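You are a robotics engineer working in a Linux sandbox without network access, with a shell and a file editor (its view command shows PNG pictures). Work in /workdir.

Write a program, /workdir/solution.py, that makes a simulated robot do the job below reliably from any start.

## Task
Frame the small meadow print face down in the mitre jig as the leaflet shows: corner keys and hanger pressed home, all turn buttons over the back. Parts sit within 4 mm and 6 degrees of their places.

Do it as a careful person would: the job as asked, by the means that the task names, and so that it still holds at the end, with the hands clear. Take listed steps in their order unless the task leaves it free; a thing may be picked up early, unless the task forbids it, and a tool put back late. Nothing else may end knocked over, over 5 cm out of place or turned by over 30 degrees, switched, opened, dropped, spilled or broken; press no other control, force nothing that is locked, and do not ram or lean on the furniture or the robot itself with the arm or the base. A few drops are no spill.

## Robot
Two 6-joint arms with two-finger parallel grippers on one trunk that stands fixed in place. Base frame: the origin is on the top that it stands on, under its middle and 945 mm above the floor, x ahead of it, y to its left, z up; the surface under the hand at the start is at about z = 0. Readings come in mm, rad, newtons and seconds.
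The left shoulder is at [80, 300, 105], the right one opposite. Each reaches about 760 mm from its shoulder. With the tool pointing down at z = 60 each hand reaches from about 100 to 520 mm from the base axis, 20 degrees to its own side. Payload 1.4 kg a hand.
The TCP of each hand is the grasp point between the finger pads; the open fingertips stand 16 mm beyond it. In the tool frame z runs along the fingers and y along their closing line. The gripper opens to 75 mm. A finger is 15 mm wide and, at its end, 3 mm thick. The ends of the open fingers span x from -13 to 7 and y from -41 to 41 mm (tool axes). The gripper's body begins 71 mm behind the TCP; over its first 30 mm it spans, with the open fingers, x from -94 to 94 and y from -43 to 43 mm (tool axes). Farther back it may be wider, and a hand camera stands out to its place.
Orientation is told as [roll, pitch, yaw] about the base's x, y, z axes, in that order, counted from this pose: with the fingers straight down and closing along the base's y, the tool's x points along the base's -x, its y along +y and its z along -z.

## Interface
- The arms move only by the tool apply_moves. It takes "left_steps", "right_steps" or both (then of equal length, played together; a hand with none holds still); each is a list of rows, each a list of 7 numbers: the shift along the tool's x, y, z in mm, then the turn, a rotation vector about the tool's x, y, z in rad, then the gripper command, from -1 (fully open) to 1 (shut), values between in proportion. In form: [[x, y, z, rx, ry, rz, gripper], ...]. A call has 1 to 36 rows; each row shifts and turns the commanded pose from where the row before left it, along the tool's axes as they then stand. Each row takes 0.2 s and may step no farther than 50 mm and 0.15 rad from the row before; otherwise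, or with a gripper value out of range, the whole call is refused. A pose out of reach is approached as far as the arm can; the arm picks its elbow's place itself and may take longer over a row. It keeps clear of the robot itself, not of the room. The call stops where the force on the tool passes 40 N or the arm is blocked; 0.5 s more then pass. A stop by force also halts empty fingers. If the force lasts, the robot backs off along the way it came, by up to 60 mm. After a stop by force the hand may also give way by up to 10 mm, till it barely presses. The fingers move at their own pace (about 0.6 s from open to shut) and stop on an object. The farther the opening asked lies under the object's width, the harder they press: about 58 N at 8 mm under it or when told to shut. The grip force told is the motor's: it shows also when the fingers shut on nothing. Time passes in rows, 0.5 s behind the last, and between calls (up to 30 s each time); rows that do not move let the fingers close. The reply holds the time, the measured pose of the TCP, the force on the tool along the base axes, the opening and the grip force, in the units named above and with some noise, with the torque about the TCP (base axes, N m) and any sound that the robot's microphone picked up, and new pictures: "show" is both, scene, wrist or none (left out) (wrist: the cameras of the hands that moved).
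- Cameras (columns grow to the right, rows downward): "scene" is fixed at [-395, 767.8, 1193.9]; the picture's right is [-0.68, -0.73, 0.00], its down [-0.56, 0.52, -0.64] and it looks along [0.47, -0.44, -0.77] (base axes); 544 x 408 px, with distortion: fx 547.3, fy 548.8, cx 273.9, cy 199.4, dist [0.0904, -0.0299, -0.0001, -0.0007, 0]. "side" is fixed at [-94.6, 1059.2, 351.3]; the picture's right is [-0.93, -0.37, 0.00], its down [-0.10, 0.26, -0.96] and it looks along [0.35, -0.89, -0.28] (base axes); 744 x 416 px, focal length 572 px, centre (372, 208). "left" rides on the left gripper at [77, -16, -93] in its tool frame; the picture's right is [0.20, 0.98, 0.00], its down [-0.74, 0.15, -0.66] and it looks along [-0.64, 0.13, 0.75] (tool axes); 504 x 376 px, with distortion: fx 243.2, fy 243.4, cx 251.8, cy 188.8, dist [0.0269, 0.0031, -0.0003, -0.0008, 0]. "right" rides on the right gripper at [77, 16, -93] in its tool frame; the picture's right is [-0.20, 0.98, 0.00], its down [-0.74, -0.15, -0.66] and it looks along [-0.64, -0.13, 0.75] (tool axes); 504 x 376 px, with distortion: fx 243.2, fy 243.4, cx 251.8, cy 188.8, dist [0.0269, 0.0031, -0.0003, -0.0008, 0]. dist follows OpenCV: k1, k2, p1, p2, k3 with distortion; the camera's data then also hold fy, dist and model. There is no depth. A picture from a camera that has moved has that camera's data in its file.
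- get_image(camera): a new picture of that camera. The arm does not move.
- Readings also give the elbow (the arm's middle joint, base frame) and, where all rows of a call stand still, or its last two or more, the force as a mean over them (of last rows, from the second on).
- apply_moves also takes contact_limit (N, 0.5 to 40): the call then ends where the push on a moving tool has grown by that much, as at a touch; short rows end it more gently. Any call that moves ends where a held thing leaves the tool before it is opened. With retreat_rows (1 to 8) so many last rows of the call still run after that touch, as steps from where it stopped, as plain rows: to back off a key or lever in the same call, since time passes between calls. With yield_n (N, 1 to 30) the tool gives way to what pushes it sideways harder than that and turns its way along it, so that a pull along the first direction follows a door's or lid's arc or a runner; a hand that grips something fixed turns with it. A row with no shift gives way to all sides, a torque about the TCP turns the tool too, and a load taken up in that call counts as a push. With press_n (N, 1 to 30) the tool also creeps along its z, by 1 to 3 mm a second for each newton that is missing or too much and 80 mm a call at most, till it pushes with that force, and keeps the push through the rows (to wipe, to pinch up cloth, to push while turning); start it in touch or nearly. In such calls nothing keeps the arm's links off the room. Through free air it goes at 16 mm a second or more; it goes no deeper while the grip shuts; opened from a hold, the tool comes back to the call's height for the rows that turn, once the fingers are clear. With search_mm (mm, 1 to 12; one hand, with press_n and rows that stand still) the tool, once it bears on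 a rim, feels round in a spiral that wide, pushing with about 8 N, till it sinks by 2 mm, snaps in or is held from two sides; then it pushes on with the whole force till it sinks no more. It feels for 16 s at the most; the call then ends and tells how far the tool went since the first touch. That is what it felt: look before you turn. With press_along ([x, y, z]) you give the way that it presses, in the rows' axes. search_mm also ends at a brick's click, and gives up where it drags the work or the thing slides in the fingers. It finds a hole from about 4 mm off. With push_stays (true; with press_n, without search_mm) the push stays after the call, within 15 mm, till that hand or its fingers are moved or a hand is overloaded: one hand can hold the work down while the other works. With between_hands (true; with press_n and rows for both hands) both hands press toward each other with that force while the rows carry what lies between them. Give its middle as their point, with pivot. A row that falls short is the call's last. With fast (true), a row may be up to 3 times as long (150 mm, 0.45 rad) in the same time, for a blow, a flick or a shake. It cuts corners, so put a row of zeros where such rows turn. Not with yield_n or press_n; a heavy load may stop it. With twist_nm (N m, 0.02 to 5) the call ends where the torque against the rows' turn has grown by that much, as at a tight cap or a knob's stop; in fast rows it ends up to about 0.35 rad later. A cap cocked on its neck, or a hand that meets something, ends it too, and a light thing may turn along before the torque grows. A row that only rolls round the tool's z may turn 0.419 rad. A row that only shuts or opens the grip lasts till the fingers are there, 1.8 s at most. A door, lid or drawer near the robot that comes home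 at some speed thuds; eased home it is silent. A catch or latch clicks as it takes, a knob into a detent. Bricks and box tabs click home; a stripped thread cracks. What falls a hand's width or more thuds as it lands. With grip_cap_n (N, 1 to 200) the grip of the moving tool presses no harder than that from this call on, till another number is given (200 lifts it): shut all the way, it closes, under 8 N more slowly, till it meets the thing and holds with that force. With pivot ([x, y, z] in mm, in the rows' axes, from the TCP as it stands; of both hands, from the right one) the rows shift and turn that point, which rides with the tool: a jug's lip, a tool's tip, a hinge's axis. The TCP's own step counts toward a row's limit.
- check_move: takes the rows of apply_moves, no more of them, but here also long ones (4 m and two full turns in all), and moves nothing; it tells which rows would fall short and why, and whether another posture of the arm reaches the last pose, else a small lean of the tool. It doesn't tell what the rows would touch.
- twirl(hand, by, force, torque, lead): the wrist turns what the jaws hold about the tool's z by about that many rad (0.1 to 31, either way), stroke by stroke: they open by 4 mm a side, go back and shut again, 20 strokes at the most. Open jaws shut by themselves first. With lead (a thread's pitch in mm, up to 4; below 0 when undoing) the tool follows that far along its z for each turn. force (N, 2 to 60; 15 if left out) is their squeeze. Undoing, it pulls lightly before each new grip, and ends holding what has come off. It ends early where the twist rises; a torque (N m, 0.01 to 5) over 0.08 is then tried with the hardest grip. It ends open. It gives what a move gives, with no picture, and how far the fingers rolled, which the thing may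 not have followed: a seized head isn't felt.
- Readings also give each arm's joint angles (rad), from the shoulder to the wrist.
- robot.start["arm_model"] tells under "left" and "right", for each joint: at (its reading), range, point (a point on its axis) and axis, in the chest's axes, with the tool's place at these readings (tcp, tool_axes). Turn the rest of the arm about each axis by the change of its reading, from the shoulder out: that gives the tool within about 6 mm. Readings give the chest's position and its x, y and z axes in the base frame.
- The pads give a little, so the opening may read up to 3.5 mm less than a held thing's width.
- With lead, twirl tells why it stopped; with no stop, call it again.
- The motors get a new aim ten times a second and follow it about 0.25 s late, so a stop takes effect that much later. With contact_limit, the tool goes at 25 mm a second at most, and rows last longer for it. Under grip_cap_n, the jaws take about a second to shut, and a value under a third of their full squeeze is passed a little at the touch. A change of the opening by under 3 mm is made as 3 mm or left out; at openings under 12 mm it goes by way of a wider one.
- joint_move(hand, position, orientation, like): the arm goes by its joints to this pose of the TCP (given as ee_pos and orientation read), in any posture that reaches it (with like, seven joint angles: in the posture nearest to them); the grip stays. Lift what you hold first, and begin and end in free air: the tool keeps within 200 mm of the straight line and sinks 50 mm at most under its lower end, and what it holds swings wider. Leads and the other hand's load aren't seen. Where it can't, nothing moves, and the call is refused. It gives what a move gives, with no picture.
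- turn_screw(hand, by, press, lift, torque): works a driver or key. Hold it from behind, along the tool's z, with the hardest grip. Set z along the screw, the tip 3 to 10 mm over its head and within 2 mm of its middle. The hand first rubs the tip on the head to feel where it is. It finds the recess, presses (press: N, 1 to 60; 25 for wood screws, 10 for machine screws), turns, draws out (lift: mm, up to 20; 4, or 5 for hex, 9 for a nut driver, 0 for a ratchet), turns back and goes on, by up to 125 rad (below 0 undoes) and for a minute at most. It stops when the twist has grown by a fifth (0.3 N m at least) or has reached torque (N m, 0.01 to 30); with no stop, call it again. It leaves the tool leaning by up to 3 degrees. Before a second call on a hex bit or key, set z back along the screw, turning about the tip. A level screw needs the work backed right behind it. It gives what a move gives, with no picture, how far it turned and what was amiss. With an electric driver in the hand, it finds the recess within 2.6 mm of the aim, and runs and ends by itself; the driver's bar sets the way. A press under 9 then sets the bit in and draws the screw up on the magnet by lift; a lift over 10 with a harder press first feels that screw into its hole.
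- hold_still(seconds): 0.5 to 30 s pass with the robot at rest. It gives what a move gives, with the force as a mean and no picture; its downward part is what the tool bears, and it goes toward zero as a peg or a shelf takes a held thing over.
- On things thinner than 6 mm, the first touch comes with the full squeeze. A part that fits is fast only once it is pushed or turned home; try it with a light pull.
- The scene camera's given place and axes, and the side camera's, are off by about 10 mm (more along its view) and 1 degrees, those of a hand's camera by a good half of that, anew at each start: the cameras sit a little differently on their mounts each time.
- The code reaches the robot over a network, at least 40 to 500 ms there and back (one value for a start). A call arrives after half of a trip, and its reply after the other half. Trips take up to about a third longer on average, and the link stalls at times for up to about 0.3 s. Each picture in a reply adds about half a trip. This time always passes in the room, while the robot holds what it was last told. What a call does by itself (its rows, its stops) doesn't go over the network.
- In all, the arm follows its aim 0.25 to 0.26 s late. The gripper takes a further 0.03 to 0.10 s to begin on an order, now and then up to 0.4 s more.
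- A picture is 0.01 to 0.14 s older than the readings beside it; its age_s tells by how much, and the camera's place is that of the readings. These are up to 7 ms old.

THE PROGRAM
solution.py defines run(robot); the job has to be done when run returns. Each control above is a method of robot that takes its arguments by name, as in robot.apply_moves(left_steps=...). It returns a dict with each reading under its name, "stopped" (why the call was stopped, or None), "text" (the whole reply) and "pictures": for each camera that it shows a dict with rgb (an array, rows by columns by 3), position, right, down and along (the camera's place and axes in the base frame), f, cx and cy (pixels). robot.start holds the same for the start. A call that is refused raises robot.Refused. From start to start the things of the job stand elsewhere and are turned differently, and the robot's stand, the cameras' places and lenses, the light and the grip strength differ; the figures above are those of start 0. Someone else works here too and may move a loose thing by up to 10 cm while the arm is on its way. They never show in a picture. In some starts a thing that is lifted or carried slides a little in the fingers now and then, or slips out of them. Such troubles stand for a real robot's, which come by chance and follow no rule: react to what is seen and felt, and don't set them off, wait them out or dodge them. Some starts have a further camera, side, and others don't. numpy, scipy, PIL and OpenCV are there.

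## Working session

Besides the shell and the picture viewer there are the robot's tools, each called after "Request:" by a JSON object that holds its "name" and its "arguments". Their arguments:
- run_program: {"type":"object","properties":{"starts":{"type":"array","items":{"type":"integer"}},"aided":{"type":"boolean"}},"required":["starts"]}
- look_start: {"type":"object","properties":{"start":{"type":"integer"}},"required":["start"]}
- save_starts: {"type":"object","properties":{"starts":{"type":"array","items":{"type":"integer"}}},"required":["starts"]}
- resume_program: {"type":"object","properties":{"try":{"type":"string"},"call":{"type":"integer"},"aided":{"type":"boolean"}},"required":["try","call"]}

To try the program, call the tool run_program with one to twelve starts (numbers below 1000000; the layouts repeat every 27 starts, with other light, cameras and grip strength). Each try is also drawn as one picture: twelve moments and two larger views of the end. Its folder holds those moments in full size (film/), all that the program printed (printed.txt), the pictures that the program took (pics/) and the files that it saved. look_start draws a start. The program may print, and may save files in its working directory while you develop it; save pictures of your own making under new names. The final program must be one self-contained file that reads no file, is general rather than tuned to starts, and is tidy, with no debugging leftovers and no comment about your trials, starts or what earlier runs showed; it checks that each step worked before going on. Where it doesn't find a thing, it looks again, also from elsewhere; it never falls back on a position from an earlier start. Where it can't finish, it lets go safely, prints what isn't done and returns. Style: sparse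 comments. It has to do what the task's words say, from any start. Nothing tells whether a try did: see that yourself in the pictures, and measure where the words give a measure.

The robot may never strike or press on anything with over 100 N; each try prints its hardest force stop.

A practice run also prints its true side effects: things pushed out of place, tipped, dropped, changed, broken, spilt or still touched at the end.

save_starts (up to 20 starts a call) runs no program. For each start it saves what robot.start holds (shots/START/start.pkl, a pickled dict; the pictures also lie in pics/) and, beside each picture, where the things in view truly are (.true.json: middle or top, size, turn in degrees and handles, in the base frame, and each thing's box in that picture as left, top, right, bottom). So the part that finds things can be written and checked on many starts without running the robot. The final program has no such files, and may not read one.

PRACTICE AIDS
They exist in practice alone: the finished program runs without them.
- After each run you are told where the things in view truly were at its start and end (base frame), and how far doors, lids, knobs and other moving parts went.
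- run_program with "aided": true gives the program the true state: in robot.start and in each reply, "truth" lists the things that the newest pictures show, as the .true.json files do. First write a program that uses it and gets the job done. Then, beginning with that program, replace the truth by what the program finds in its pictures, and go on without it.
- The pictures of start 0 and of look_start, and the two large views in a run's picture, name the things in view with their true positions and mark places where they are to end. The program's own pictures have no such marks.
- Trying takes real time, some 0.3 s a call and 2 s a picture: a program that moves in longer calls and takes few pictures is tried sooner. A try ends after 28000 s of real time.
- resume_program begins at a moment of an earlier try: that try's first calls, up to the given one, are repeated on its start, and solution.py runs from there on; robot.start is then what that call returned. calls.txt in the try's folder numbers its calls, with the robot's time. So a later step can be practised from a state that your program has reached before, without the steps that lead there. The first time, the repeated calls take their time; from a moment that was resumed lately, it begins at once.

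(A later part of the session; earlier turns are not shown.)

```bash
cd /workdir && cat src/e_arm.py
```

```text
# ---------------------------------------------------------------- moving an arm

FRICTION = np.array([4.2, 15, 6, 7.5, 7.5, 7]) / 1000
SCATTER = np.array([1.2, 3, 6, 4, 2, 2]) / 1000
OPEN = 75.
FEET = np.array([(60, y, z, radius) for y in (300, -300) for z, radius in ((15, 46), (55, 48), (105, 68))], float)


class Slipped(Failed):
    """The held thing left the fingers."""


class Short(Failed):
    """An arm fell short of a pose."""


def box(T, x0, x1, y0, y1, z0, z1):
    """An obstacle: the pose of its middle, inverted, and its half sizes."""
    low, high = np.array([x0, y0, z0]), np.array([x1, y1, z1])
    return inv(T @ pose((low + high) / 2)), abs(high - low) / 2


def box_gaps(balls, boxes):
    """Least distance from balls (x, y, z, radius) to each box."""
    M, half = np.array([b[0] for b in boxes]), np.array([b[1] for b in boxes])
    d = abs(balls[:, :3] @ M[:, :3, :3].transpose(0, 2, 1) + M[:, None, :3, 3]) - half[:, None]
    return (norm(np.maximum(d, 0), axis=2) + np.minimum(d.max(2), 0) - balls[:, 3]).min(1)


def ball_gap(a, b):
    return (norm(a[:, None, :3] - b[None, :, :3], axis=2) - a[:, 3:] - b[:, 3]).min()


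def beads(points, radius, step):
    """Balls along a polyline."""
    points = np.array(points, float)
    P = np.vstack([np.linspace(a, b, int(norm(b - a) / step) + 2) for a, b in zip(points, points[1:])])
    return np.c_[P, np.full(len(P), radius)]


def moved(T, balls):
    return np.c_[app(T, balls[:, :3]), balls[:, 3]]


FINGER_BALLS = np.vstack([beads([(4, 1.5, -58), (4, 1.5, 14.5), (-5, 1.5, 14.5), (-33, 3, -16), (-78, 5, -60)], 1.5, 11),
                          beads([(4, 3, 3), (4, 7, -14), (4, 23, -52), (4, 23, -66), (-75, 20, -66)], 1.5, 14)])


class Arm:
    def __init__(self, job, name):
        self.job, self.name, self.side = job, name, 1 if name == 'left' else -1
        self.cal, self.mount = Calibration(self.side), nominal_mount(self.side)
        self.fix, self.way, self.droop, self.q = np.eye(4), np.zeros(6), np.zeros(6), None
        self.gap, self.load, self.hold = OPEN, None, np.eye(4)
        self.update(job.robot.start)
        self.aim, self.aim_known = self.read, False
        self.body = np.array([(x, y, -82, 24) for x in (-72, -40, -8) for y in (-22, 22)] +
                             [(-44, 0, -118, 34), (77, -16 * self.side, -97, 21), (35, -8 * self.side, -105, 16)], float)
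        self.parked = np.array([.85 * self.side, -.55, 1.85, 1.35, 0, 0])
        self.parked_balls = self.balls(self.parked)[-23:]

    def update(self, reply):
        self.read = pose(reply[self.name + '_ee_pos'], Rotation.from_euler('xyz', reply[self.name + '_orientation']).as_matrix() @ DOWN)
        q = joints_for(self.side, self.read)
        if self.q is not None:
            self.way = np.clip(self.way + (q - self.q) / .0024, -1, 1)
        self.q, self.opening = q, reply[self.name + '_opening']
        self.force = np.array(reply[self.name + '_contact_force'])

    @property
    def T(self):
        return self.fix @ self.cal.pose(self.q, self.way)

    @property
    def other(self):
        return self.job.right if self.side > 0 else self.job.left

    def joints(self, T, way=0.):
        return self.cal.joints(inv(self.fix) @ T, way)

    # clearance

    def hand_balls(self, gap=None):
        fingers = FINGER_BALLS + [0, (self.gap if gap is None else gap) / 2, 0, 0]
        return np.vstack([fingers, fingers * [1, -1, 1, 1], self.body])

    def balls(self, q, gap=None, loaded=True):
        T, P, A = chain(self.side, q + self.cal.offset)
        links = [[(*P[4], 36), (*(P[4] + 48 * A[4]), 36), (*(P[3] + 40 * A[4]), 32)],
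                 np.c_[np.linspace(P[3], P[2], 6), [40, 36, 36, 40, 45, 50]], np.c_[np.linspace(P[2], P[1], 5), [45] * 5]]
        hand = self.hand_balls(gap)
        if loaded and self.load:
            hand = np.vstack([hand, moved(self.hold, self.load.kind.balls)])
        return moved(self.fix @ self.cal.base, np.vstack([moved(T, hand)] + links))

    def clearance(self, q, gap=None, skip=(), other=True):
        """Least distance from the arm and its load to the room, the mast and the other arm, as it is or else parked."""
        if margin(q) < 0:
            return -np.inf
        B, skip = self.balls(q, gap), (*skip, self.load)
        least = min(box_gaps(B[:-1], [b for name, b in self.job.obstacles.items() if name not in skip]).min(),
                    (norm(B[:, :2], axis=1) - B[:, 3]).min() - 55, ball_gap(B[:-14], FEET))
        return min(least, ball_gap(B, self.other.balls(self.other.q)) - 10 if other else ball_gap(B, self.other.parked_balls) - 35)

    def room(self, T, gap=None, skip=(), other=False):
        return self.clearance(self.joints(T), gap, skip, other)

    # rows

    def send(self, aims, gap=None):
        """Plays these commanded poses."""
        self.gap = self.gap if gap is None else gap
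        grip = float(np.clip(1 - 2 * self.gap / OPEN, -1, 1))
        path = [self.aim]
        for aim in aims:
            distance, angle = apart(path[-1], aim)
            n, last = int(max(distance / 45, angle / 8)) + 1, path[-1]
            path += [blend(last, aim, (i + 1) / n) for i in range(n)]
        rows = [[*map(float, untwist(inv(a) @ b)), grip] for a, b in zip(path, path[1:])]
        for i in range(0, len(rows), 36):
            lead = self.aim @ inv(self.read)
            reply = self.job.call('apply_moves', **{self.name + '_steps': rows[i:i + 36]})
            if reply['stopped'] or any('reach' in key for key in reply):
                self.aim, self.aim_known = self.read if reply['stopped'] or i else lead @ self.read, False
                if 'left the tool' in (reply['stopped'] or ''):
                    raise Slipped(f'something slipped out of the {self.name} hand')
                raise Short(f"the {self.name} arm was stopped: {reply['stopped'] or 'out of reach'}")
        self.aim = path[-1]

    def aim_at(self, q):
        return chain(self.side, np.clip(q, LOW - .03, HIGH + .03))[0]

    def lag(self):
        """How far each joint's command leads it, beyond what holds it against gravity."""
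        return joints_for(self.side, self.aim) - self.q - self.droop

    def follow(self, qs, learn=True):
        """Goes through these joint angles, leading each joint by its friction."""
        lead, aims, first, last = np.clip(self.lag() / FRICTION, -1, 1), [], self.q, self.q
        for q in qs:
            lead = np.clip(lead + (q - last) / .002, -1, 1)
            aims.append(self.aim_at(q + self.droop + lead * FRICTION))
            last = q
        self.send(aims + aims[-1:])
        if learn:
            self.droop = self.droop + .4 * (abs(self.q - first) > .015) * np.clip(self.lag() - lead * FRICTION, -.02, .02)

    def settle(self, T, across=.5, height=.8, angle=.8, point=(0, 0, TIP), tries=14, way=UP):
        """Brings a point of the tool to its place in small steps, by the joints that are likeliest to get it there."""
        weights = np.diag(1 / np.r_[across, across, height, [rad(angle)] * 3])
        weights[:2, 2] = -way[:2] / way[2] / across
        for _ in range(tries):
            now = self.T
            e = weights @ np.r_[app(T, point) - app(now, point), rotvec(T[:3, :3] @ now[:3, :3].T)]
            if max(norm(e[:2]), abs(e[2]), norm(e[3:])) < 1:
                return True
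            ideal, P, A = chain(self.side, self.q + self.cal.offset)
            J = weights @ np.c_[np.cross(A, app(ideal, point) - P), A].T
            options = []
            for used in list(itertools.product((False, True), repeat=6))[1:]:
                dq = np.zeros(6)
                dq[list(used)] = np.linalg.lstsq(J[:, used], e, rcond=None)[0]
                scatter = np.minimum(SCATTER, .4 * SCATTER + .4 * abs(dq)) * used
                options.append((norm(e - J @ dq) ** 2 + norm(J * scatter) ** 2, dq))
            dq = min(options, key=lambda o: o[0])[1]
            lag, sign = self.lag(), np.sign(dq)
            lag = np.where(dq == 0, lag, sign * np.clip(lag * sign, .8 * FRICTION, FRICTION + .02))
            self.send([self.aim_at(self.q + self.droop + lag + dq)] * 2)
        return False

    def dip(self, T, point, rise, depth):
        """Lowers a point of the tool through its place at T by the shoulder alone, while friction holds the other joints."""
        q, shoulder = self.joints(T), np.eye(6)[1]
        _, P, A = chain(self.side, q + self.cal.offset)
        way = np.cross(A[1], app(T, point) - P[1])
        start = self.fix @ self.cal.pose(q + shoulder * rise / way[2])
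        self.move(start, 8)
        n = _S['calls']  # DEV
        self.settle(start, .35, 1.6, 1, point, 18, way)
        e = app(self.T, point) - app(T, point); say('dip', _S['calls'] - n, e - way * e[2] / way[2], e[2]); q0 = self.q  # DEV
        angle = (app(T, point)[2] - depth - app(self.T, point)[2]) / way[2] + FRICTION[1]
        rest = self.q + self.droop + self.lag() / 2
        self.send([self.aim_at(rest + shoulder * (angle - self.lag()[1] / 2) * t) for t in (0, .4, .7, 1, 1)])
        e = app(self.T, point) - app(T, point); say('dipped', e - way * e[2] / way[2], e[2], (self.q - q0) * 1000, self.force)  # DEV

    def wiggle(self, T, radius, turns=2, start=None):
        """Circles on the way to a pose, so that friction holds neither the joints nor a part that is being set in."""
        angles = np.arange(8 * turns + 3) * np.pi / 4
        radii = radius * np.minimum(1, np.minimum(angles + .8, angles[-1] - angles) / 2.3)
        centres = [T if start is None else blend(start, T, t) for t in ramp(angles, 0, angles[-8])]
        qs = [self.joints(shift(r * np.cos(a), r * np.sin(a)) @ centre) for r, a, centre in zip(radii, angles, centres)]
        if min(map(margin, qs)) < -.03:
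            return self.move(T)
        self.send([self.aim_at(q + self.droop) for q in qs])

    def line(self, T, step=25., start=None):
        start = self.T if start is None else start
        distance, angle = apart(start, T)
        n = int(max(distance / step, angle / min(6, step / 2))) + 1
        return [self.joints(blend(start, T, (i + 1) / n)) for i in range(n)]

    def move(self, T, step=15.):
        """Straight to a pose, without looking for obstacles."""
        qs = self.line(T, step)
        if min(map(margin, qs)) < -.03:
            raise Failed(f'the {self.name} arm cannot reach')
        self.follow(qs)

    def above(self, T, height):
        """The pose so much higher, leaning forward where the arm is at its end."""
        heading = rad(self.heading_to(T[:3, 3]))
        for lean in range(0, 50, 4):
            goal = pose(T[:3, 3] + UP * height, rot(rad(lean) * np.array([np.sin(heading), -np.cos(heading), 0])) @ T[:3, :3])
            if margin(self.joints(goal)) > .01:
                return goal
        raise Failed(f'the {self.name} arm cannot rise')

    def lift(self, height, step=15.):
        first = shift(z=min(height, 25)) @ self.T
        if height > 25 and margin(self.joints(first)) > 0:
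            return self.follow(self.line(first, step) + self.line(self.above(self.T, height), step, first))
        return self.move(self.above(self.T, height), step)

    def fingers(self, gap):
        self.send([self.aim] * 3, gap)

    def push(self, force):
        """Bears down till something snaps home or the force is reached, and comes back."""
        start, depth = self.aim, 0.
        while not self.job.snapped and self.force[2] < force and depth < 85:
            depth += np.clip((force - self.force[2]) / 1.2, 3, 12)
            self.send([shift(z=-depth) @ start] * 3)
            say('push', depth, self.force, app(self.T, (0, 0, TIP)), self.job.snapped)
        self.send([shift(z=-depth * t) @ start for t in (.7, .4, .1)])

    def renew_aim(self):
        """A stop or a push leaves the commanded pose unknown; this sets it anew, in free air."""
        if not self.aim_known:
            angles = Rotation.from_matrix(self.read[:3, :3] @ DOWN).as_euler('xyz')
            aim = self.read
            self.job.call('joint_move', hand=self.name, position=aim[:3, 3].tolist(), orientation=angles.tolist(),
                          like=self.job.reply[self.name + '_joint angles'])
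            self.aim, self.aim_known = aim, True

    # planning

    def between(self, a, b):
        n = int(max(abs(b - a).max() / .09, apart(chain(self.side, a)[0], chain(self.side, b)[0])[0] / 28)) + 1
        return [a + (b - a) * (i + 1) / n for i in range(n)]

    def route(self, goal, skip=()):
        """Legs of joint angles that lead to the goal, clear of everything."""
        start = self.q
        ends = self.clearance(np.clip(start, LOW, HIGH), skip=skip), self.clearance(goal, skip=skip)
        if ends[1] < 0:
            raise Failed(f'the {self.name} arm has no room at its goal')
        near = [chain(self.side, q)[0][:3, 3] for q in (start, goal)]

        def free(qs):
            for q in qs:
                if margin(q) < -.035:
                    return False
                p = chain(self.side, q)[0][:3, 3]
                need = min([18] + [e - 3 + .15 * norm(p - at) for e, at in zip(ends, near)])
                if self.clearance(np.clip(q, LOW, HIGH), skip=skip) < need:
                    return False
            return True

        line = self.line(self.fix @ self.cal.pose(goal))
        if free(line) and abs(np.diff([start] + line, axis=0)).max() < .3:
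            return [line]
        if free(self.between(start, goal)):
            return [self.between(start, goal)]
        trees = [(start, None)], [(goal, None)]
        for i in range(1500):
            spread = .15 + i / 400
            target = np.clip(start + (goal - start) * self.job.random.random() +
                             self.job.random.normal(0, spread, 6) * [1, .8, .8, 1, .6, 1], LOW + .12, HIGH - .12)
            joined = []
            for tree in trees:
                node = min(tree, key=lambda n: norm(n[0] - target))
                if free(self.between(node[0], target)[::-1]):
                    tree.append((target, node))
                    joined.append(tree[-1])
            if len(joined) == 2:
                path = []
                for node in joined:
                    path.reverse()
                    while node:
                        path.append(node[0])
                        node = node[1]
                legs, i = [], 0
                while i < len(path) - 1:
                    j = next(j for j in range(len(path) - 1, i, -1) if j <= i + 1 or free(self.between(path[i], path[j])))
                    legs.append(self.between(path[i], path[j]))
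                    i = j
                return legs
        raise Failed(f'the {self.name} arm finds no way')

    def travel(self, T, skip=()):
        if apart(self.T, T)[0] > 90:
            self.fix = np.eye(4)
        if self.other.in_way(self, T):
            self.other.park()
        self.go(self.joints(T), skip)

    def go(self, q, skip=()):
        for last in False, False, True:
            try:
                self.renew_aim()
                for leg in self.route(q, skip):
                    self.follow(leg)
                return
            except Short:
                if last:
                    raise

    def in_way(self, mover, T):
        if self.load is not None or margin(mover.joints(T)) < 0:
            return False
        return ball_gap(mover.balls(mover.joints(T)), self.balls(self.q)) < 80

    def park(self):
        if abs(self.q - self.parked).max() > .1:
            self.go(self.parked)

    # looking

    def look(self):
        self.send([self.aim])
        data = self.job.call('get_image', camera=self.name)['pictures'][self.name]
        pic = Picture(data, self.mount, self.opening, self.T @ self.mount)
        pic.data, self.picture = data, pic
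        pic.hide(np.vstack([self.balls(self.q)[-14:], self.other.balls(self.other.q, loaded=False)]))
        return pic

    def viewpoint(self, target, distance, heading, tilt, roll=0., ahead=20.):
        """Tool pose whose camera has the target this far off, in the free part of its picture."""
        R = downward((0, 0, 0), heading, tilt, roll)[:3, :3]
        ray = R @ np.array([-np.sin(rad(ahead)), .06 * self.side, np.cos(rad(ahead))])
        return pose(np.asarray(target) - ray * distance - R @ self.mount[:3, 3], R)

    def heading_to(self, p):
        return np.degrees(np.arctan2(p[1] - 300 * self.side, p[0] - 60))

    def view(self, target, distance, heading=None, tilt=0., ahead=20.):
        """Goes to the nearest possible viewpoint to the one asked for, and takes a picture."""
        self.gap = self.gap if self.load else OPEN
        heading = self.heading_to(target) if heading is None else heading
        options = itertools.product((0, 15, -15, 30, -30, 50, -50, 75, -75, 105, -105, 180), (0, -15, 10, 20, 32, 45),
                                    (0, 25, 55, 90), (0, -12, 12))
        for dh, dt, dd, da in sorted(options, key=lambda o: abs(o[0]) + 2 * abs(o[1]) + .7 * o[2] + 1.5 * abs(o[3])):
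            T = self.viewpoint(target, distance + dd, heading + dh, tilt + dt, 0, ahead + da)
            if margin(self.joints(T)) > .03 and self.room(T, other=self.other.load is not None) > 14:
                self.travel(T)
                return self.job.look(self)
        raise Failed(f'the {self.name} arm cannot look there')
```

```bash
cd /workdir && cat src/f_job.py src/g_things.py
```

```text
# ---------------------------------------------------------------- the job

class Station:
    """The robot, the jig and what stands around them."""

    def __init__(self, robot):
        self.robot, self.reply, self.calibrated, self.snapped = robot, robot.start, False, False
        self.random = np.random.default_rng(0)
        self.left, self.right = Arm(self, 'left'), Arm(self, 'right')
        self.arms = self.left, self.right
        room = np.eye(4)
        self.obstacles = {'bench': box(room, -300, 900, -1200, 1200, -100, 0), 'wall': box(room, 640, 900, -1200, 1200, 0, 900),
                          'leaflet': box(room, 430, 640, -330, 380, 0, 150), 'unseen': box(room, 230, 640, -700, 700, 0, 135)}

    def call(self, name, **arguments):
        reply = getattr(self.robot, name)(**arguments)
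        self.snapped |= 'snap' in (reply.get('heard') or '')
        if 'left_ee_pos' in reply:
            self.reply = reply
            for arm in self.arms:
                arm.update(reply)
        return reply

    def look(self, arm):
        return arm.look()

    def spot_jig(self, pic):
        """The jig's fit in a picture, starting from its arrow on the blue plate."""
        best = None
        for blob in pic.blobs('yellow', 120):
            P = pic.on_level(blob, JIG_LEVEL + PLATE_TOP)
            middle = P.mean(0)
            around = pic.read('blue', middle + np.array(ring(circle(45), 0)))
            if (around > .5).sum() < 9:
                continue
            for yaw in range(0, 360, 20):
                T = flat(middle[0], middle[1], JIG_LEVEL, yaw)
                probes = app(T, ring([(22, 0), (3, 18), (3, -18), (-22, 0), (-12, 20), (-12, -20), (22, 17), (22, -17)], PLATE_TOP))
                if np.nansum((pic.read('yellow', probes) - .5) * np.repeat([1, -1], 4)) > 2.4:
                    fit = Fit([pic], JIG, T, [20, 20, 25, 6, 6, 10], (25, 16, 10, 6, 3, 2))
                    best = fit if best is None or fit.count > best.count else best
        return best if best and best.share > .6 and best.count > 150 else None

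    def find_jig(self):
        for arm in self.arms:
            arm.lift(50)
        for arm in self.arms:
            arm.park()
        for y, arm in itertools.product((60, -60, 180), self.arms):
            fit = self.spot_jig(arm.view((300, y * arm.side, 0), 360, -60 * arm.side, 15))
            if fit:
                return flat(*fit.T[:2, 3], JIG_LEVEL, yaw_of(fit.T))
        raise Failed('the jig was not found')

    def set_jig(self, J):
        self.jig = J
        self.obstacles['jig'] = box(J, -108, 108, -135, 135, -JIG_LEVEL, 0)
        self.obstacles['plate'] = box(J, -58, 58, -84, 84, 0, PLATE_TOP)
        for a, b in itertools.product((1, -1), repeat=2):
            self.obstacles[f'side block {a} {b}'] = box(J, a * 90, a * 104, b * 70, b * 129, 0, 10)
            self.obstacles[f'end block {a} {b}'] = box(J, a * 45, a * 104, b * 115, b * 129, 0, 10)
        self.set_leaflet(J @ shift(125, 0, -JIG_LEVEL), 260)

    def set_leaflet(self, T, half):
        self.obstacles['leaflet'] = box(T @ turn(y=30), -5, 200, -half, half, 0, 310)

    def find_leaflet(self, pics):
        starts = [self.jig @ shift(138, y, -JIG_LEVEL) for y in (0, 28, -28, 56, -56)]
        fit = best_fit(pics, LEAFLET.among(starts[0], [(JIG, self.jig)]), starts, [10, 20, 0, 0, 0, 3], (25, 16, 10, 6, 3, 2), .6)
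        say('leaflet', fit.share, tw(inv(self.jig) @ fit.T))
        if fit.share > .42:
            self.set_leaflet(fit.T, 212)

    def calibration_poses(self, arm, count):
        """Well spread views of the jig."""
        poses = []
        for _ in range(3000):
            heading, tilt, roll, distance = self.random.uniform((-115, -15, -25, 185), (115, 50, 25, 260))
            T = arm.viewpoint(self.jig[:3, 3], distance, arm.heading_to(self.jig[:3, 3]) + heading, tilt, roll)
            if margin(arm.joints(T)) > .1 and arm.room(T) > 25:
                poses.append(T)
            if len(poses) == 150:
                break
        Q = np.array([arm.joints(T) for T in poses]) * [3, 2, 2, 1.5, 1.5, 1]
        chosen = [int(norm(Q - Q.mean(0), axis=1).argmin())]
        while len(chosen) < count:
            chosen.append(int(norm(Q[:, None] - Q[chosen], axis=2).min(1).argmax()))
        return [poses[i] for i in sorted(chosen, key=lambda i: Q[i, 5])]

    def calibrate(self):
        """Learns where each camera sits and how each arm's readings err, from views of the jig."""
        rough = self.find_jig()
        self.set_jig(rough)
        self.obstacles['unseen'] = box(rough, -70, 340, -800, -165, -JIG_LEVEL, 123)
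        self.obstacles['low'] = box(np.eye(4), 0, 640, -700, 750, 0, 30)
        views, pics, x = [], [], np.zeros(63)
        for arm in self.arms:
            arm.other.park()
            shots = []
            for i, T in enumerate(self.calibration_poses(arm, 9)):
                arm.gap = (OPEN, 45)[i % 2]
                arm.travel(T)
                shots.append((arm.look(), arm.q, arm.way))
            arm.mount, share = fit_mount([s[0] for s in shots], arm.side)
            for pic, q, way in shots:
                pic = Picture(pic.data, arm.mount, pic.opening, arm.cal.pose(q, way) @ arm.mount)
                fit = self.spot_jig(pic)
                if fit:
                    views.append((arm.side, q, way, arm.mount @ inv(pic.T) @ fit.T))
                    pics.append(pic)
            if share < .5 or sum(v[0] == arm.side for v in views) < 5:
                raise Failed(f'the {arm.name} camera could not be calibrated')
            for _ in range(2):
                x, cals, J = fit_calibration(views, rough, x)
            self.left.cal, self.right.cal = cals[1], cals[-1]
            self.set_jig(J)
            arm.gap = OPEN
            arm.park()
        for pic, (*_, seen) in zip(pics, views):
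            pic.T = self.jig @ inv(seen) @ pic.mount
        self.find_leaflet(pics)
        self.calibrated = True


# ---------------------------------------------------------------- finding the loose parts

class Kind:
    """A sort of part: its looks, its extent, and its grasps; the rough ones only get it out of a tight spot."""

    def __init__(self, name, shape, extent, balls, width, grasps, rough=(), turns=(0,)):
        self.name, self.shape, self.extent, self.balls, self.width, self.turns = name, shape, extent, balls, width, turns
        self.grasps, self.exact = [*grasps, *rough], len(grasps)


class Thing:
    def __init__(self, kind, T, score=0.):
        self.kind, self.T, self.score, self.placed = kind, T, score, False

    def box(self):
        return box(self.T, *self.kind.extent)

    def distance(self, p):
        return box_gaps(np.array([[*p, 0]]), [self.box()])[0]


def grasp(x, y, z, heading, pitch):
    """Tool pose on a part, with the fingers' lowest corner at height z."""
    return downward((x, y, z + 5.7 * abs(np.sin(rad(pitch)))), heading, pitch) @ shift(z=-TIP)


def rough_grasps(z):
    return [(2 + abs(pitch) / 15 + 3 * (heading % 90 > 0), grasp(0, 0, z, heading, pitch))
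            for heading in range(0, 360, 18) for pitch in (0, 18, 35, 50, -20)]


def moulding_kind(name):
    half = LENGTHS[name] / 2
    balls = np.vstack([beads([(14 - half, 0, 11), (half - 14, 0, 11)], 15, 14), beads([(3 - half, -12, 11), (half - 3, -12, 11)], 5, 60)])
    grasps = [(abs(x) / 20 + (pitch / 14) ** 2, grasp(x, -3, 10.5, heading, pitch))
              for x in (0, 22, -22, 40, -40) for heading in (0, 180) for pitch in (0, 12, 25, 40, -10)]
    return Kind(name, MOULDINGS[name], (-half, half, -15, 15, 0, DEPTH), balls, 24., grasps)


def edge_grasp(name, x, y, direction):
    """Tool pose that pinches a sheet at this point of its edge, the fingers pointing this way in its plane."""
    return flat(x, y, THICKNESS[name] / 2, direction) @ pose(R=np.array([[0., 0, 1], [-1, 0, 0], [0, -1, 0]])) @ shift(z=BITE - TIP)


def sheet_kind(name):
    w, h = SHEET
    outline = ring(rect(-w, w, -h, h, 6), 1)
    balls = np.vstack([beads(outline + outline[:1], 8, 20), beads([(0, -45, 1), (0, 45, 1)], 8, 50)])
    grasps = [(abs(y + 35) / 40 + pitch / 15 + max(0, 2 * pitch + .6 * y - 35) / 3, edge_grasp(name, w, y, 180 + pitch))
              for y in (-76, -62, -35, -22) for pitch in (0, 12, 22, 30, 38, 44, 50)]
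    return Kind(name, SHEETS[name], (-w, w, -h, h, 0, THICKNESS[name]), balls, THICKNESS[name], grasps)


BITE = 17.
SMALL = 'key', 'hanger'
KINDS = {name: moulding_kind(name) for name in LENGTHS} | {name: sheet_kind(name) for name in THICKNESS}
KINDS['key'] = Kind('key', KEY, (-10, 10, -6, 6, 0, 16), beads([(-5, 0, 7), (5, 0, 7)], 7, 10), 20.,
                    [(abs(pitch) / 10, grasp(0, 0, 8, heading, pitch)) for heading in (90, -90) for pitch in (0, 10, 22, 35, -10)],
                    rough_grasps(6), (0, 180))
KINDS['hanger'] = Kind('hanger', HANGER, (-9, 28, -9, 9, 0, 9), beads([(0, 0, 7), (20, 0, 7)], 8, 10), 18.,
                       [((pitch / 12) ** 2 + abs(wrap(heading, 180)) / 30, grasp(0, 0, 1, heading, pitch))
                        for heading in (0, 180, 15, -15, 165, -165) for pitch in (0, 10, 20, 30, -10)], rough_grasps(3))


def lying(T, level):
    return flat(T[0, 3], T[1, 3], level, yaw_of(T))


def spot_mouldings(pics, jig, cell=2.5):
    """Mouldings in these pictures: a match of their footprints in a view from above, then of their outlines."""
    X, Y = np.meshgrid(np.arange(-40, 660, cell), np.arange(-720, 880, cell), indexing='ij')
    on_jig = (abs(app(inv(jig), np.stack([X, Y, X * 0], -1))[..., :2]) < [108, 135]).all(-1)
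    level, total, count = on_jig * (JIG_LEVEL + PLATE_TOP), np.zeros(X.shape), np.zeros(X.shape)
    for pic in pics:
        seen = np.minimum(*[pic.read('solid', np.stack([X, Y, level + z], -1)) for z in (3, 18)])
        weight = ~np.isnan(seen) / (1 + (np.hypot(X - pic.T[0, 3], Y - pic.T[1, 3]) / 200) ** 4)
        total, count = total + weight * np.nan_to_num(seen - .5), count + weight
    top = (total / (count + .01)).astype(np.float32)
    u, v = np.meshgrid(*[np.arange(-56, 57) * cell] * 2, indexing='ij')
    guesses = []
    for name, length in LENGTHS.items():
        scores = []
        for yaw in rad(np.arange(0, 180, 4)):
            along, across = abs(u * np.cos(yaw) + v * np.sin(yaw)) - length / 2, abs(v * np.cos(yaw) - u * np.sin(yaw))
            parts = (along < -20) & (across < 9), (along < -20) & (across > 18) & (across < 26), (along > 0) & (along < 18) & (across < 12)
            kernel = sum(w * part / part.sum() for w, part in zip((1.2, -.5, -.3), parts))
            scores.append(cv2.filter2D(top, -1, kernel.astype(np.float32), borderType=cv2.BORDER_CONSTANT))
        best, yaws = np.max(scores, 0), np.argmax(scores, 0) * 4.
        for i, j in np.argwhere((best > .42) & (best == cv2.dilate(best, np.ones((9, 9))))):
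            guesses.append((best[i, j], KINDS[name], flat(X[i, j], Y[i, j], level[i, j], yaws[i, j])))
    found = []
    for _, kind, T in sorted(guesses, key=lambda g: -g[0])[:24]:
        if any(thing.distance(T[:3, 3]) < 3 for thing in found):
            continue
        others = [(thing.kind.shape, thing.T) for thing in found]
        near = sorted((pic for pic in pics if pic.pixels(app(T, [(x, 0, 10) for x in (-80, -40, 0, 40, 80)]))[1].sum() > 1),
                      key=lambda pic: norm(pic.T[:3, 3] - T[:3, 3]))[:3]
        slack = [6, 4, 6] if T[2, 3] else [1, .5, .5]
        fit = max((Fit(near, kind.shape.among(S, others), S, [10, 5, *slack, 4], (10, 6, 4, 2))
                   for S in (T @ shift(y=3), T @ turn(z=180) @ shift(y=3))), key=lambda fit: fit.share)
        fit = best_fit(near, kind.shape.among(fit.T, others), [fit.T @ shift(x) for x in (0, 6, -6)], [5, 2, *slack, 1], good=.7)
        beyond = app(fit.T, [[(a * (kind.extent[1] + 6), -6, z) for z in (2, 11, 20)] for a in (1, -1)])
        if fit.share > .5 and fit.count > 60 and np.any([pic.read('solid', beyond) < .2 for pic in pics], (0, 2)).all():
            found.append(Thing(kind, fit.T if T[2, 3] else lying(fit.T, 0), fit.share * fit.count ** .5))
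    return found


def brass_patches(pic, ground):
    """Middles of the brass-coloured patches that are about as large as a key or a hanger."""
    for blob in pic.blobs('brass', 25):
        level = ground(pic, blob.mean(0))
        if level is not None:
            middle = pic.on_level(blob.mean(0), level + 7)
            distance = norm(middle - pic.T[:3, 3])
            if distance < 560 and 80 < len(blob) * (distance / pic.f[0]) ** 2 / norm(pic.ray(blob.mean(0))) ** 3 < 1000:
                yield middle


def spot_small(pic, middle):
    """The key or hanger that makes this patch, by its silhouette; None if neither does."""
    level, r = middle[2] - 7, int(30 * pic.f[0] / app(inv(pic.T), middle)[2])
    uv = (pic.pixels(middle[None])[0].round() + np.stack(np.meshgrid(*[np.arange(-r, r + 1, 1 + r // 25)] * 2), -1)).reshape(-1, 2)
    uv = uv[(uv >= 0).all(1) & (uv < pic.size).all(1)]
    uv = uv[grab(pic.hidden, uv) < .5]
    D, brass = pic.ray(uv), grab(pic.maps['brass'], uv)
    guesses = []
    for kind in KINDS['key'], KINDS['hanger']:
        for yaw in range(0, 360 // len(kind.turns), 12):
            T = flat(middle[0], middle[1], level, yaw) @ shift(-np.mean(kind.extent[:2]) * .7)
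            inside = kind.shape.seen_material(inv(pic.T) @ T, D) != 'none'
            guesses.append((np.minimum(inside, brass).sum() / (np.maximum(inside, brass).sum() + 1), kind, T))
    fits = [(Fit([pic], kind.shape, T, [4, 4, .5, .5, .5, 12], (5, 3, 2, 2)), kind)
            for overlap, kind, T in sorted(guesses, key=lambda g: -g[0])[:5] if overlap > .5]
    if fits:
        fit, kind = max(fits, key=lambda f: f[0].share)
        if fit.share > .7 and fit.count > 14:
            return Thing(kind, lying(fit.T, level), fit.share * fit.count ** .5)


def rack_shape(names):
    shape = Shape().join(HOLDER)
    for name in set(names) - {'glazing'}:
        shape.join(SHEETS[name], in_rack(name))
    return shape


def spot_rack(pic, names):
    """Fit of the rack with these sheets in it, from the best match of its brown parts."""
    shape, best, guesses = rack_shape(names), None, []
    for blob in sorted(pic.blobs('solid', 350), key=len, reverse=True):
        guess = pic.on_level(blob.mean(0), 35)
        if 200 < guess[0] < 640 and all(norm(guess - other) > 110 for other in guesses):
            guesses.append(guess)
    for guess in guesses[:2]:
        middle, r = pic.pixels(np.array([[*guess[:2], 50.]]))[0][0], int(190 * pic.f[0] / norm(pic.T[:3, 3] - guess))
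        uv = (middle + np.stack(np.meshgrid(*[np.arange(-r, r, max(3, r // 22))] * 2), -1)).reshape(-1, 2)
        uv = uv[(uv >= 0).all(1) & (uv < pic.size).all(1)]
        uv = uv[grab(pic.hidden, uv) < .5] if len(uv) else uv
        if len(uv) < 200:
            continue
        D, brown = pic.ray(uv), grab(pic.maps['solid'], uv)

        def score(v):
            seen = shape.seen_material(inv(pic.T) @ flat(v[0], v[1], 0, v[2]), D)
            return np.where((seen == 'holder') | (seen == 'back'), brown - .45, -.2 * brown * (seen != 'none')).sum()

        starts = [np.array([guess[0] + x, guess[1] + y, yaw]) for x in (-50, 0, 50) for y in range(-90, 91, 18) for yaw in (-30, -15, 0, 15, 30)]
        for v in sorted(starts, key=score)[-3:]:
            for step in 16, 8, 8, 4, 4, 2:
                v = max((v + np.array(d) * [1.5, .7, .5] * step for d in itertools.product((0, -1, 1), repeat=3)), key=score)
            fit = Fit([pic], shape, flat(v[0], v[1], 0, v[2]), [6, 6, 2, .4, .4, 3], (9, 6, 4, 3, 2))
            best = fit if best is None or fit.count * fit.share > best.count * best.share else best
    return best if best and best.share > .55 and best.count > 150 else None
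```

```bash
cd /workdir && cat src/h_handling.py
```

```text
# ---------------------------------------------------------------- picking and placing

class Lost(Failed):
    """A part is not where it was."""


class Handler(Station):
    """Keeps track of the loose parts and carries them."""

    def __init__(self, robot):
        super().__init__(robot)
        self.things, self.rack, self.racked, self.floor = [], None, {}, PLATE_TOP

    def put(self, thing, T):
        thing.T = T
        self.obstacles[thing] = thing.box()
        if thing not in self.things:
            self.things.append(thing)

    def forget(self, thing):
        self.things.remove(thing)
        del self.obstacles[thing]

    def named(self, *names):
        return [thing for thing in self.things if thing.kind.name in names]

    def scene(self, thing, T):
        """The thing's shape at T among whatever may hide it."""
        held = [arm.load for arm in self.arms]
        others = [(t.kind.shape, t.T) for t in self.things if t is not thing and t not in held and t.distance(T[:3, 3]) < 170]
        return thing.kind.shape.among(T, others + [(JIG, self.jig)] * bool(norm(T[:2, 3] - self.jig[:2, 3]) < 200))

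    def level_at(self, p):
        x, y, _ = abs(app(inv(self.jig), p))
        if any(thing.placed and thing.distance([*p[:2], JIG_LEVEL + LIP]) < -3 for thing in self.named(*LENGTHS)):
            return JIG_LEVEL + DEPTH
        return JIG_LEVEL + self.floor if x < 60 and y < 86 else JIG_LEVEL if x < 108 and y < 135 else 0.

    def ground(self, pic, uv):
        """Height of the ground under a small brass part at this pixel; None where the brass belongs to something else."""
        fixed = [app(self.jig @ slot, (x, 2, 0)) for name, slot in SIDES.values() for x in PIVOTS[name]]
        fixed += [thing.T[:3, 3] for thing in self.named('key') if thing.placed]
        if norm((pic.on_level(uv, JIG_LEVEL + DEPTH + 3) - fixed)[:, :2], axis=1).min() < 21:
            return None
        if self.floor == PLATE_TOP and norm((pic.on_level(uv, JIG_LEVEL + PLATE_TOP) - self.jig[:3, 3])[:2]) < 28:
            return None
        levels = JIG_LEVEL + DEPTH, JIG_LEVEL + self.floor, JIG_LEVEL
        level = next((z for z in levels if self.level_at(pic.on_level(uv, z + 7)) == z), 0.)
        ball = np.array([[*pic.on_level(uv, level + 7), 0]])
        return level if box_gaps(ball, [self.obstacles['leaflet'], self.obstacles['holder']]).min() > 0 else None

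    def spot(self, pics, names):
        """Adds the parts of these sorts that are new in the pictures; gives the brass patches that it saw."""
        long = names[0] in LENGTHS
        patches = [] if long else [p for p in brass_patches(pics[-1], self.ground) if -20 < p[0] < 600 and abs(p[1] - self.jig[1, 3]) < 620]
        for thing in spot_mouldings(pics, self.jig) if long else filter(None, (spot_small(pics[-1], p) for p in patches)):
            rivals = [other for other in self.named(*(LENGTHS if long else SMALL)) if other.distance(thing.T[:3, 3]) < 9]
            if -20 < thing.T[0, 3] < 600 and all(not other.placed and other.score < thing.score for other in rivals):
                for other in rivals:
                    self.forget(other)
                self.put(thing, thing.T)
        return patches

    def find_rack(self):
        self.racked = self.racked or {name: Thing(KINDS[name], None) for name in THICKNESS}
        for y, heading in (-350, 0), (-250, 15), (-450, -10), (-350, 25), (-350, -25), (-150, 0), (-550, 0):
            fit = spot_rack(self.right.view(np.array([420., self.jig[1, 3] + y, 40]), 340, heading, 15, 15), self.racked)
            if fit:
                return self.set_rack(lying(fit.T, 0))
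        raise Failed('the sheets were not found')

    def set_rack(self, T):
        self.rack = T
        self.obstacles.pop('unseen', None)
        self.obstacles['holder'] = box(T, -60, 60, -95, 95, 0, 26)
        for name, thing in self.racked.items():
            self.put(thing, T @ in_rack(name))

    def vantages(self, arm, cells):
        """Poses from which this arm's camera looks at the bench, each with how well it shows each cell."""
        pic, found = Picture(arm.picture.data, arm.mount, OPEN), []
        for _ in range(700):
            x, y, heading, tilt, roll, distance = self.random.uniform((80, -150, -115, -15, -35, 270), (480, 680, 115, 40, 35, 370))
            target = np.array([x, y * arm.side, 0])
            T = arm.viewpoint(target, distance, arm.heading_to(target) + heading, tilt, roll)
            q = arm.joints(T)
            if margin(q) > .05 and T[2, 3] > 150 and arm.clearance(q, OPEN, other=False) > 25:
                pic.T = T @ arm.mount
                rays = cells - pic.T[:3, 3]
                seen = pic.pixels(cells)[1] & ~covered(rays, moved(pose(-pic.T[:3, 3]), arm.balls(q)[-14:]))
                if self.racked:
                    M, half = box(self.rack, -90, 90, -82, 78, 0, 134)
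                    seen &= cast(np.c_[np.vstack([np.eye(3), -np.eye(3)]), -np.tile(half, 2)] @ M, pic.T[:3, 3], rays) > 1
                found.append((arm, T, seen * ramp(norm(rays, axis=1), 470, 380) * ramp(-rays[:, 2] / norm(rays, axis=1), .55, .75)))
        return found

    def close_look(self, p):
        for arm in sorted(self.arms, key=lambda arm: abs(p[1] - 300 * arm.side)):
            with suppress(Failed):
                return [arm.view(p, 210)]
        return []

    def search(self, wanted, near, spread=230.):
        """Looks over the bench, first around a place, till the wanted number of each sort is known."""
        cells = np.array([(x, y, 10.) for x in range(20, 620, 25) for y in range(-690, 760, 25)])
        cells = cells[(abs(app(inv(self.jig), cells)[:, :2] - [400, 0]) > [270, 220]).any(1)]
        weight = np.exp(-.5 * (norm((cells - near)[:, :2], axis=1) / spread) ** 2) + .01
        pics, vantages, patches, followed = [], [], [], []
        while any(len(self.named(name)) < n for name, n in wanted.items()):
            if len(pics) == 28:
                raise Failed('not found: ' + ', '.join(name for name, n in wanted.items() if len(self.named(name)) < n))
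            patches = [p for p in patches if all(thing.distance(p) > 14 for thing in self.named(*SMALL))
                       and all(norm(p - q) > 30 for q in followed)]
            if patches and len(followed) < len(pics) / 2:
                followed.append(min(patches, key=lambda p: norm(p - near)))
                say('patch', followed[-1])
                pics += self.close_look(followed[-1])
            else:
                vantages = vantages or [v for arm in self.arms for v in self.vantages(arm, cells)]
                arm, T, seen = vantages.pop(int(np.argmax([v[2] @ weight for v in vantages])))
                arm.gap = OPEN
                arm.travel(T)
                pics.append(self.look(arm))
                weight *= 1 - .85 * seen
            patches += self.spot(pics[-6:], list(wanted))

    def look(self, arm):
        """A picture; if the jig is in it, it corrects the arm's idea of where it is."""
        pic = arm.look()
        if self.calibrated and norm(pic.T[:3, 3] - self.jig[:3, 3]) < 330:
            for holder in self.arms:
                if holder.load:
                    holder.load.T = holder.T @ holder.hold
            others = [(t.kind.shape, t.T) for t in self.things if t.distance(self.jig[:3, 3]) < 170]
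            fit = Fit([pic], JIG.among(self.jig, others), self.jig, [.7, .7, .5, .1, .1, .12], (5, 3, 2, 2))
            say('anchor', fit.share, fit.count, tw(inv(self.jig) @ fit.T))
            if fit.share > .6 and fit.count > 50:
                arm.fix = self.jig @ inv(fit.T) @ arm.fix
                pic.T = arm.T @ arm.mount
        return pic

    def refit(self, thing, pics, slack=(5, 5, 1.2, .5, .5, 5)):
        starts = [thing.T @ shift(x) for x in (0, -4, 4, -9, 9)]
        fit = best_fit(pics, self.scene(thing, thing.T), starts, slack, (10, 7, 5, 3, 2))
        say('refit', fit.share, fit.count, tw(inv(thing.T) @ fit.T))
        return fit.T if fit.share > .55 and fit.count > 14 else None

    def grips(self, thing, T, among=None):
        """Cost of each grip, an arm and the number of a grasp, by which the thing can be taken or left at T."""
        costs, skip = {}, (thing, *self.beneath(T))
        for arm, i in itertools.product(self.arms, range(len(thing.kind.grasps))) if among is None else among:
            cost, G = thing.kind.grasps[i]
            q = arm.joints(T @ G)
            spare = margin(q) if margin(q) < .02 else min(margin(q), margin(arm.joints(shift(z=22) @ T @ G)))
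            if spare > .02:
                room = arm.clearance(q, thing.kind.width + 14, skip, False)
                if room > 1:
                    costs[arm, i] = cost + .15 / min(spare, .3) + 18 / min(room, 9) - 1.5
        return costs

    def beneath(self, T):
        """The obstacles on which a thing at T may rest."""
        return 'low', 'bench', *('plate', 'jig', *(t for t in self.named(*THICKNESS) if t.placed)) * bool(T[2, 3] > JIG_LEVEL / 2)

    def rests(self, thing, on_plate):
        """Free places to change the grip at: on the jig's centre plate, or on the bench beside the jig."""
        if not on_plate:
            side = np.sign(thing.T[1, 3] - self.jig[1, 3])
            places = [flat(x, side * y, -JIG_LEVEL, yaw) for x in (-60, 10) for y in (200, 270, 340) for yaw in range(0, 360, 20)]
        elif thing.kind.name in LENGTHS:
            places = [flat(0, y, PLATE_TOP, yaw) for y in (0, 12, 24, 38, -24) for yaw in range(0, 360, 15)]
        else:
            places = [flat(x, y, self.floor, yaw) for x, y in ((0, 55), (0, -55), (-30, -45), (-30, 45)) for yaw in range(0, 360, 30)]
        skip = thing, *self.beneath(self.jig @ places[0])
        boxes = [b for name, b in self.obstacles.items() if name not in skip]
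        return [self.jig @ T for T in places if box_gaps(moved(self.jig @ T, thing.kind.balls), boxes).min() > (4 if on_plate else 15)]

    def plan(self, thing, goal, failed):
        """Cost, grip and end of the first carry on the best way to the goal, and whether it is the last."""
        starts = {grip: cost + 6 * failed[grip] for grip, cost in self.grips(thing, thing.T).items()}
        exact = list(itertools.product(self.arms, range(thing.kind.exact)))
        starts = {grip: cost for grip, cost in starts.items() if grip in exact or cost < min(starts.values()) + 2}
        onward, rests = {}, []

        def offer(T, grips, extra, last):
            for grip, cost in grips.items():
                if grip not in onward or cost + extra < onward[grip][0]:
                    onward[grip] = cost + extra, T, last

        def best(grips):
            ways = [(cost + onward[grip][0], grip, *onward[grip][1:]) for grip, cost in grips.items() if grip in onward]
            return min(ways, key=lambda way: way[0], default=(np.inf, None, None, False))

        for angle in thing.kind.turns:
            offer(goal @ turn(z=angle), self.grips(thing, goal @ turn(z=angle), exact), 0, True)
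        for on_plate, any_grip, enough in (True, False, 12), (False, False, 25), (True, True, 999), (False, True, 999):
            if not starts or best(starts)[0] < enough:
                break
            among = list(dict.fromkeys([*starts, *(exact if any_grip else onward)]))
            rests += [(T, self.grips(thing, T, among)) for T in self.rests(thing, on_plate)]
            for T, grips in rests * 2:
                offer(T, grips, 7 + best(grips)[0], False)
        return best(starts)

    def pick(self, arm, thing, i):
        """Looks again from close by and grips; False if the thing lies elsewhere now."""
        kind, G = thing.kind, thing.kind.grasps[i][1]
        hover = arm.above(thing.T @ G, 60)
        arm.gap = OPEN if arm.room(hover, OPEN) > 8 else kind.width + 15
        arm.travel(hover)
        for height in (16,) if kind.name in LENGTHS else (20, 16):
            T = self.refit(thing, [self.look(arm)])
            if T is None:
                raise Lost(f'the {kind.name} is gone')
            distance, angle = apart(T, thing.T)
            level = self.level_at(T[:3, 3])
            self.put(thing, lying(T, (T[2, 3] + level) / 2) if abs(T[2, 3] - level) < 4 and T[2, 2] > np.cos(rad(2)) else T)
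            if distance > 9 or angle > 12:
                return False
            goal = thing.T @ G
            arm.gap = kind.width + 15
            arm.move(shift(z=height) @ goal)
        arm.settle(shift(z=16) @ goal, 1.5, 3, 1.5, tries=4)
        arm.move(goal)
        arm.settle(goal, 1, 1, 1.5, tries=4)
        if apart(arm.T, goal)[0] < 3.5:
            hold = inv(arm.T) @ thing.T
            arm.fingers(0)
            say('grip', arm.opening, tw(inv(goal) @ arm.T))
            if (-4.5 < arm.opening - kind.width < 2) if i < kind.exact else (5 < arm.opening < 26):
                arm.load, arm.hold = thing, squared(hold, G)
                arm.lift(65)
                return True
            arm.fingers(kind.width + 15)
        arm.lift(60)
        raise Lost(f'the {kind.name} was missed')

    def check_hold(self, arm):
        """Measures how the load sits in the fingers; gives the picture."""
        thing = arm.load
        if arm.opening < thing.kind.width / 4:
            raise Slipped(f'the {thing.kind.name} slipped out')
        pic = self.look(arm)
        T, hand = arm.T @ arm.hold, inv(arm.hold)
        pads = T @ flat(*app(hand, (0, 0, TIP - 4)), yaw_of(hand @ turn(z=90)) + 90)
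        spins = (0, 12, -12, 24, -24, 36, -36) if thing.kind.name == 'hanger' else (0,)
        spin = 5 if len(spins) > 1 else .2
        shape = Shape().join(thing.kind.shape, inv(pads) @ T)
        starts = [T @ turn(z=a) @ inv(T) @ pads @ shift(x) for x in (0, -3, 3) for a in spins]
        firm = thing.kind.name == 'key'
        fit = best_fit([pic], shape, starts, [2, .2, .35 if firm else .8, .2, .2 if firm else .6, spin], good=.9)
        if fit.share < .75:
            tilts = (0,) if firm else (0, -10, 10, -20, 20)
            starts = [pads @ shift(z=z) @ turn(y=a) for a in tilts for z in (-2, -5, -8)]
            slid = best_fit([pic], shape, starts, [1.5, .2, 3, .2, 1 if firm else 8, spin], (11, 7, 5, 3, 2))
            x, _, z = app(inv(pads), slid.T[:3, 3])
            fit = slid if slid.share > fit.share + .08 and abs(x) < 4 and -11 < z < 2.5 else fit
        say('hold', fit.share, fit.count, tw(inv(pads) @ fit.T))
        if fit.share > .5:
            arm.hold = inv(arm.T) @ fit.T @ inv(pads) @ T
        return pic

    def let_go(self, arm, T):
        thing = arm.load
        arm.fingers(thing.kind.width + 11)
        arm.load = None
        self.put(thing, T)

    def bear(self, arm, T, across=None, **tolerances):
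        """Takes the load straight to this pose, closely if a tolerance is given; gives its offset from it."""
        arm.move(T @ inv(arm.hold), 8)
        if across:
            arm.settle(T @ inv(arm.hold), across, point=arm.hold[:3, 3], **tolerances)
        return self.offset(arm, T)

    def offset(self, arm, T):
        error = inv(T) @ arm.T @ arm.hold
        say('offset', tw(error), arm.force)
        return error[:3, 3]

    def stand_back(self, arm, thing):
        """Rises from a thing that was let go, and looks from two sides how it lies."""
        arm.lift(25)
        arm.gap = OPEN
        arm.lift(35)
        pics, middle = [self.look(arm)], thing.T[:3, 3]
        heading = yaw_of(arm.T @ pose(R=DOWN))
        heading += 75 * np.sign(wrap(arm.heading_to(middle) - heading))
        pics.append(arm.view(middle, 150 + thing.kind.extent[1] / 2, heading, 10))
        T = self.refit(thing, pics, (3, 3, 3, 3, 3, 3))
        if T is None:
            raise Lost(f'the {thing.kind.name} is not where it was put')
        self.put(thing, T)

    def point_at(self, at):
        """Brings the shut fingertips of the better placed hand over a point; gives the arm and its pose on the point."""
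        options = []
        for arm, aside, pitch in itertools.product(self.arms, (0, 35, -35), (0, 15, 30)):
            T = grasp(*at, arm.heading_to(at) + aside, pitch)
            spare = min(margin(arm.joints(shift(z=z) @ T)) for z in (-30, 40))
            if spare > .05:
                options.append((10 * min(spare, .25) + min(arm.room(shift(z=30) @ T, 0), 20) / 5 - pitch / 15 - abs(aside) / 60, arm, T))
        if not options:
            raise Failed('the frame is out of reach')
        _, arm, T = max(options, key=lambda option: option[0])
        arm.gap = OPEN
        arm.travel(shift(z=40) @ T)
        self.look(arm)
        arm.fingers(0)
        return arm, T

    def set_down(self, arm, goal):
        thing = arm.load
        self.bear(arm, shift(z=7) @ goal, 1.5, height=3, angle=1.5, tries=3)
        self.bear(arm, shift(z=-1.5) @ goal)
        self.let_go(arm, lying(arm.T @ arm.hold, goal[2, 3]))
        arm.lift(40)

    def carry(self, arm, goal):
        arm.travel(arm.above(goal @ inv(arm.hold), 45))
        self.check_hold(arm)

    def put_aside(self, arm):
        """Sets the load down at the nearest free place that the arm reaches with it as it is held."""
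        thing = arm.load
        for T in sorted(self.rests(thing, True) + self.rests(thing, False), key=lambda T: sum(apart(T, arm.T @ arm.hold))):
            tool = T @ inv(arm.hold)
            if min(margin(arm.joints(shift(z=z) @ tool)) for z in (0, 30)) > .08 and arm.room(tool, thing.kind.width + 12, self.beneath(T)) > 3:
                self.carry(arm, T)
                return self.set_down(arm, T)
        raise Failed(f'there is no place for the {thing.kind.name}')

    def recover(self, arm, thing, trouble):
        """Frees the hand after a mishap; gives the place where the thing is likeliest to be."""
        try:
            if isinstance(trouble, (Lost, Slipped)):
                raise trouble
            if not arm.load:
                arm.fingers(max(arm.gap, thing.kind.width + 11))
            arm.other.park()
            if arm.clearance(arm.q, other=False) < 5:
                with suppress(Short):
                    arm.lift(35)
            if arm.load:
                self.put_aside(arm)
        except (Lost, Slipped):
            self.forget(thing)
            if arm.load:
                thing.T, arm.load = arm.T, None
        return thing.T[:3, 3]

    def next_carry(self, goals, failed):
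        """The first goal to which a way is known, the part for it, and the way."""
        for k, (name, goal) in enumerate(goals):
            loose = [thing for thing in self.named(name) if not thing.placed]
            loose = [thing for thing in loose if thing.distance(goal[:3, 3]) < 10] or loose
            way, thing = min(((self.plan(thing, goal, failed), thing) for thing in loose), key=lambda pair: pair[0][0])
            if way[0] < np.inf:
                say('plan', name, thing.T[:3, 3], way[0], way[1][0].name, way[1][1], way[2][:3, 3], yaw_of(way[2]), way[3])
                return k, thing, way[1:]

    def fit_all(self, goals, fit_in, near):
        """Brings a part of the named sort to each goal, where fit_in sets it in and tells whether that worked."""
        wanted, failed, spread = Counter(name for name, _ in goals), Counter(), 230.
        for _ in range(8 + 4 * len(goals)):
            self.search(wanted, near, spread)
            found = self.next_carry(goals, failed)
            if not found:
                say('TROUBLE no way', [(t.kind.name, t.T[:3, 3]) for t in self.named(*wanted) if not t.placed])
                failed['no way'] += 1
                if failed['no way'] > 2:
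                    break
                for thing in [thing for thing in self.named(*wanted) if not thing.placed]:
                    self.forget(thing)
                continue
            k, thing, ((arm, i), T, last) = found
            try:
                if self.pick(arm, thing, i):
                    self.carry(arm, T)
                    if not last:
                        self.set_down(arm, T)
                        if i >= thing.kind.exact:
                            self.forget(thing)
                            near, spread = T[:3, 3], 60.
                    elif fit_in(arm, T):
                        thing.placed, failed = True, Counter()
                        del goals[k]
                        if not goals:
                            return
                    else:
                        say('TROUBLE not home')
                        failed[arm, i] += 1
            except Failed as trouble:
                say('TROUBLE', trouble)
                failed[arm, i] += 1
                near, spread = self.recover(arm, thing, trouble), 90.
        raise Failed(f'a {goals[0][0]} could not be fitted')


def squared(hold, G):
    """How a thing sits once the pads have centred and aligned it: only the shifts and the turn in their plane remain."""
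    v = untwist(hold @ G)
    return twist(v * [1, 0, 1, 0, 1, 0]) @ inv(G)
```

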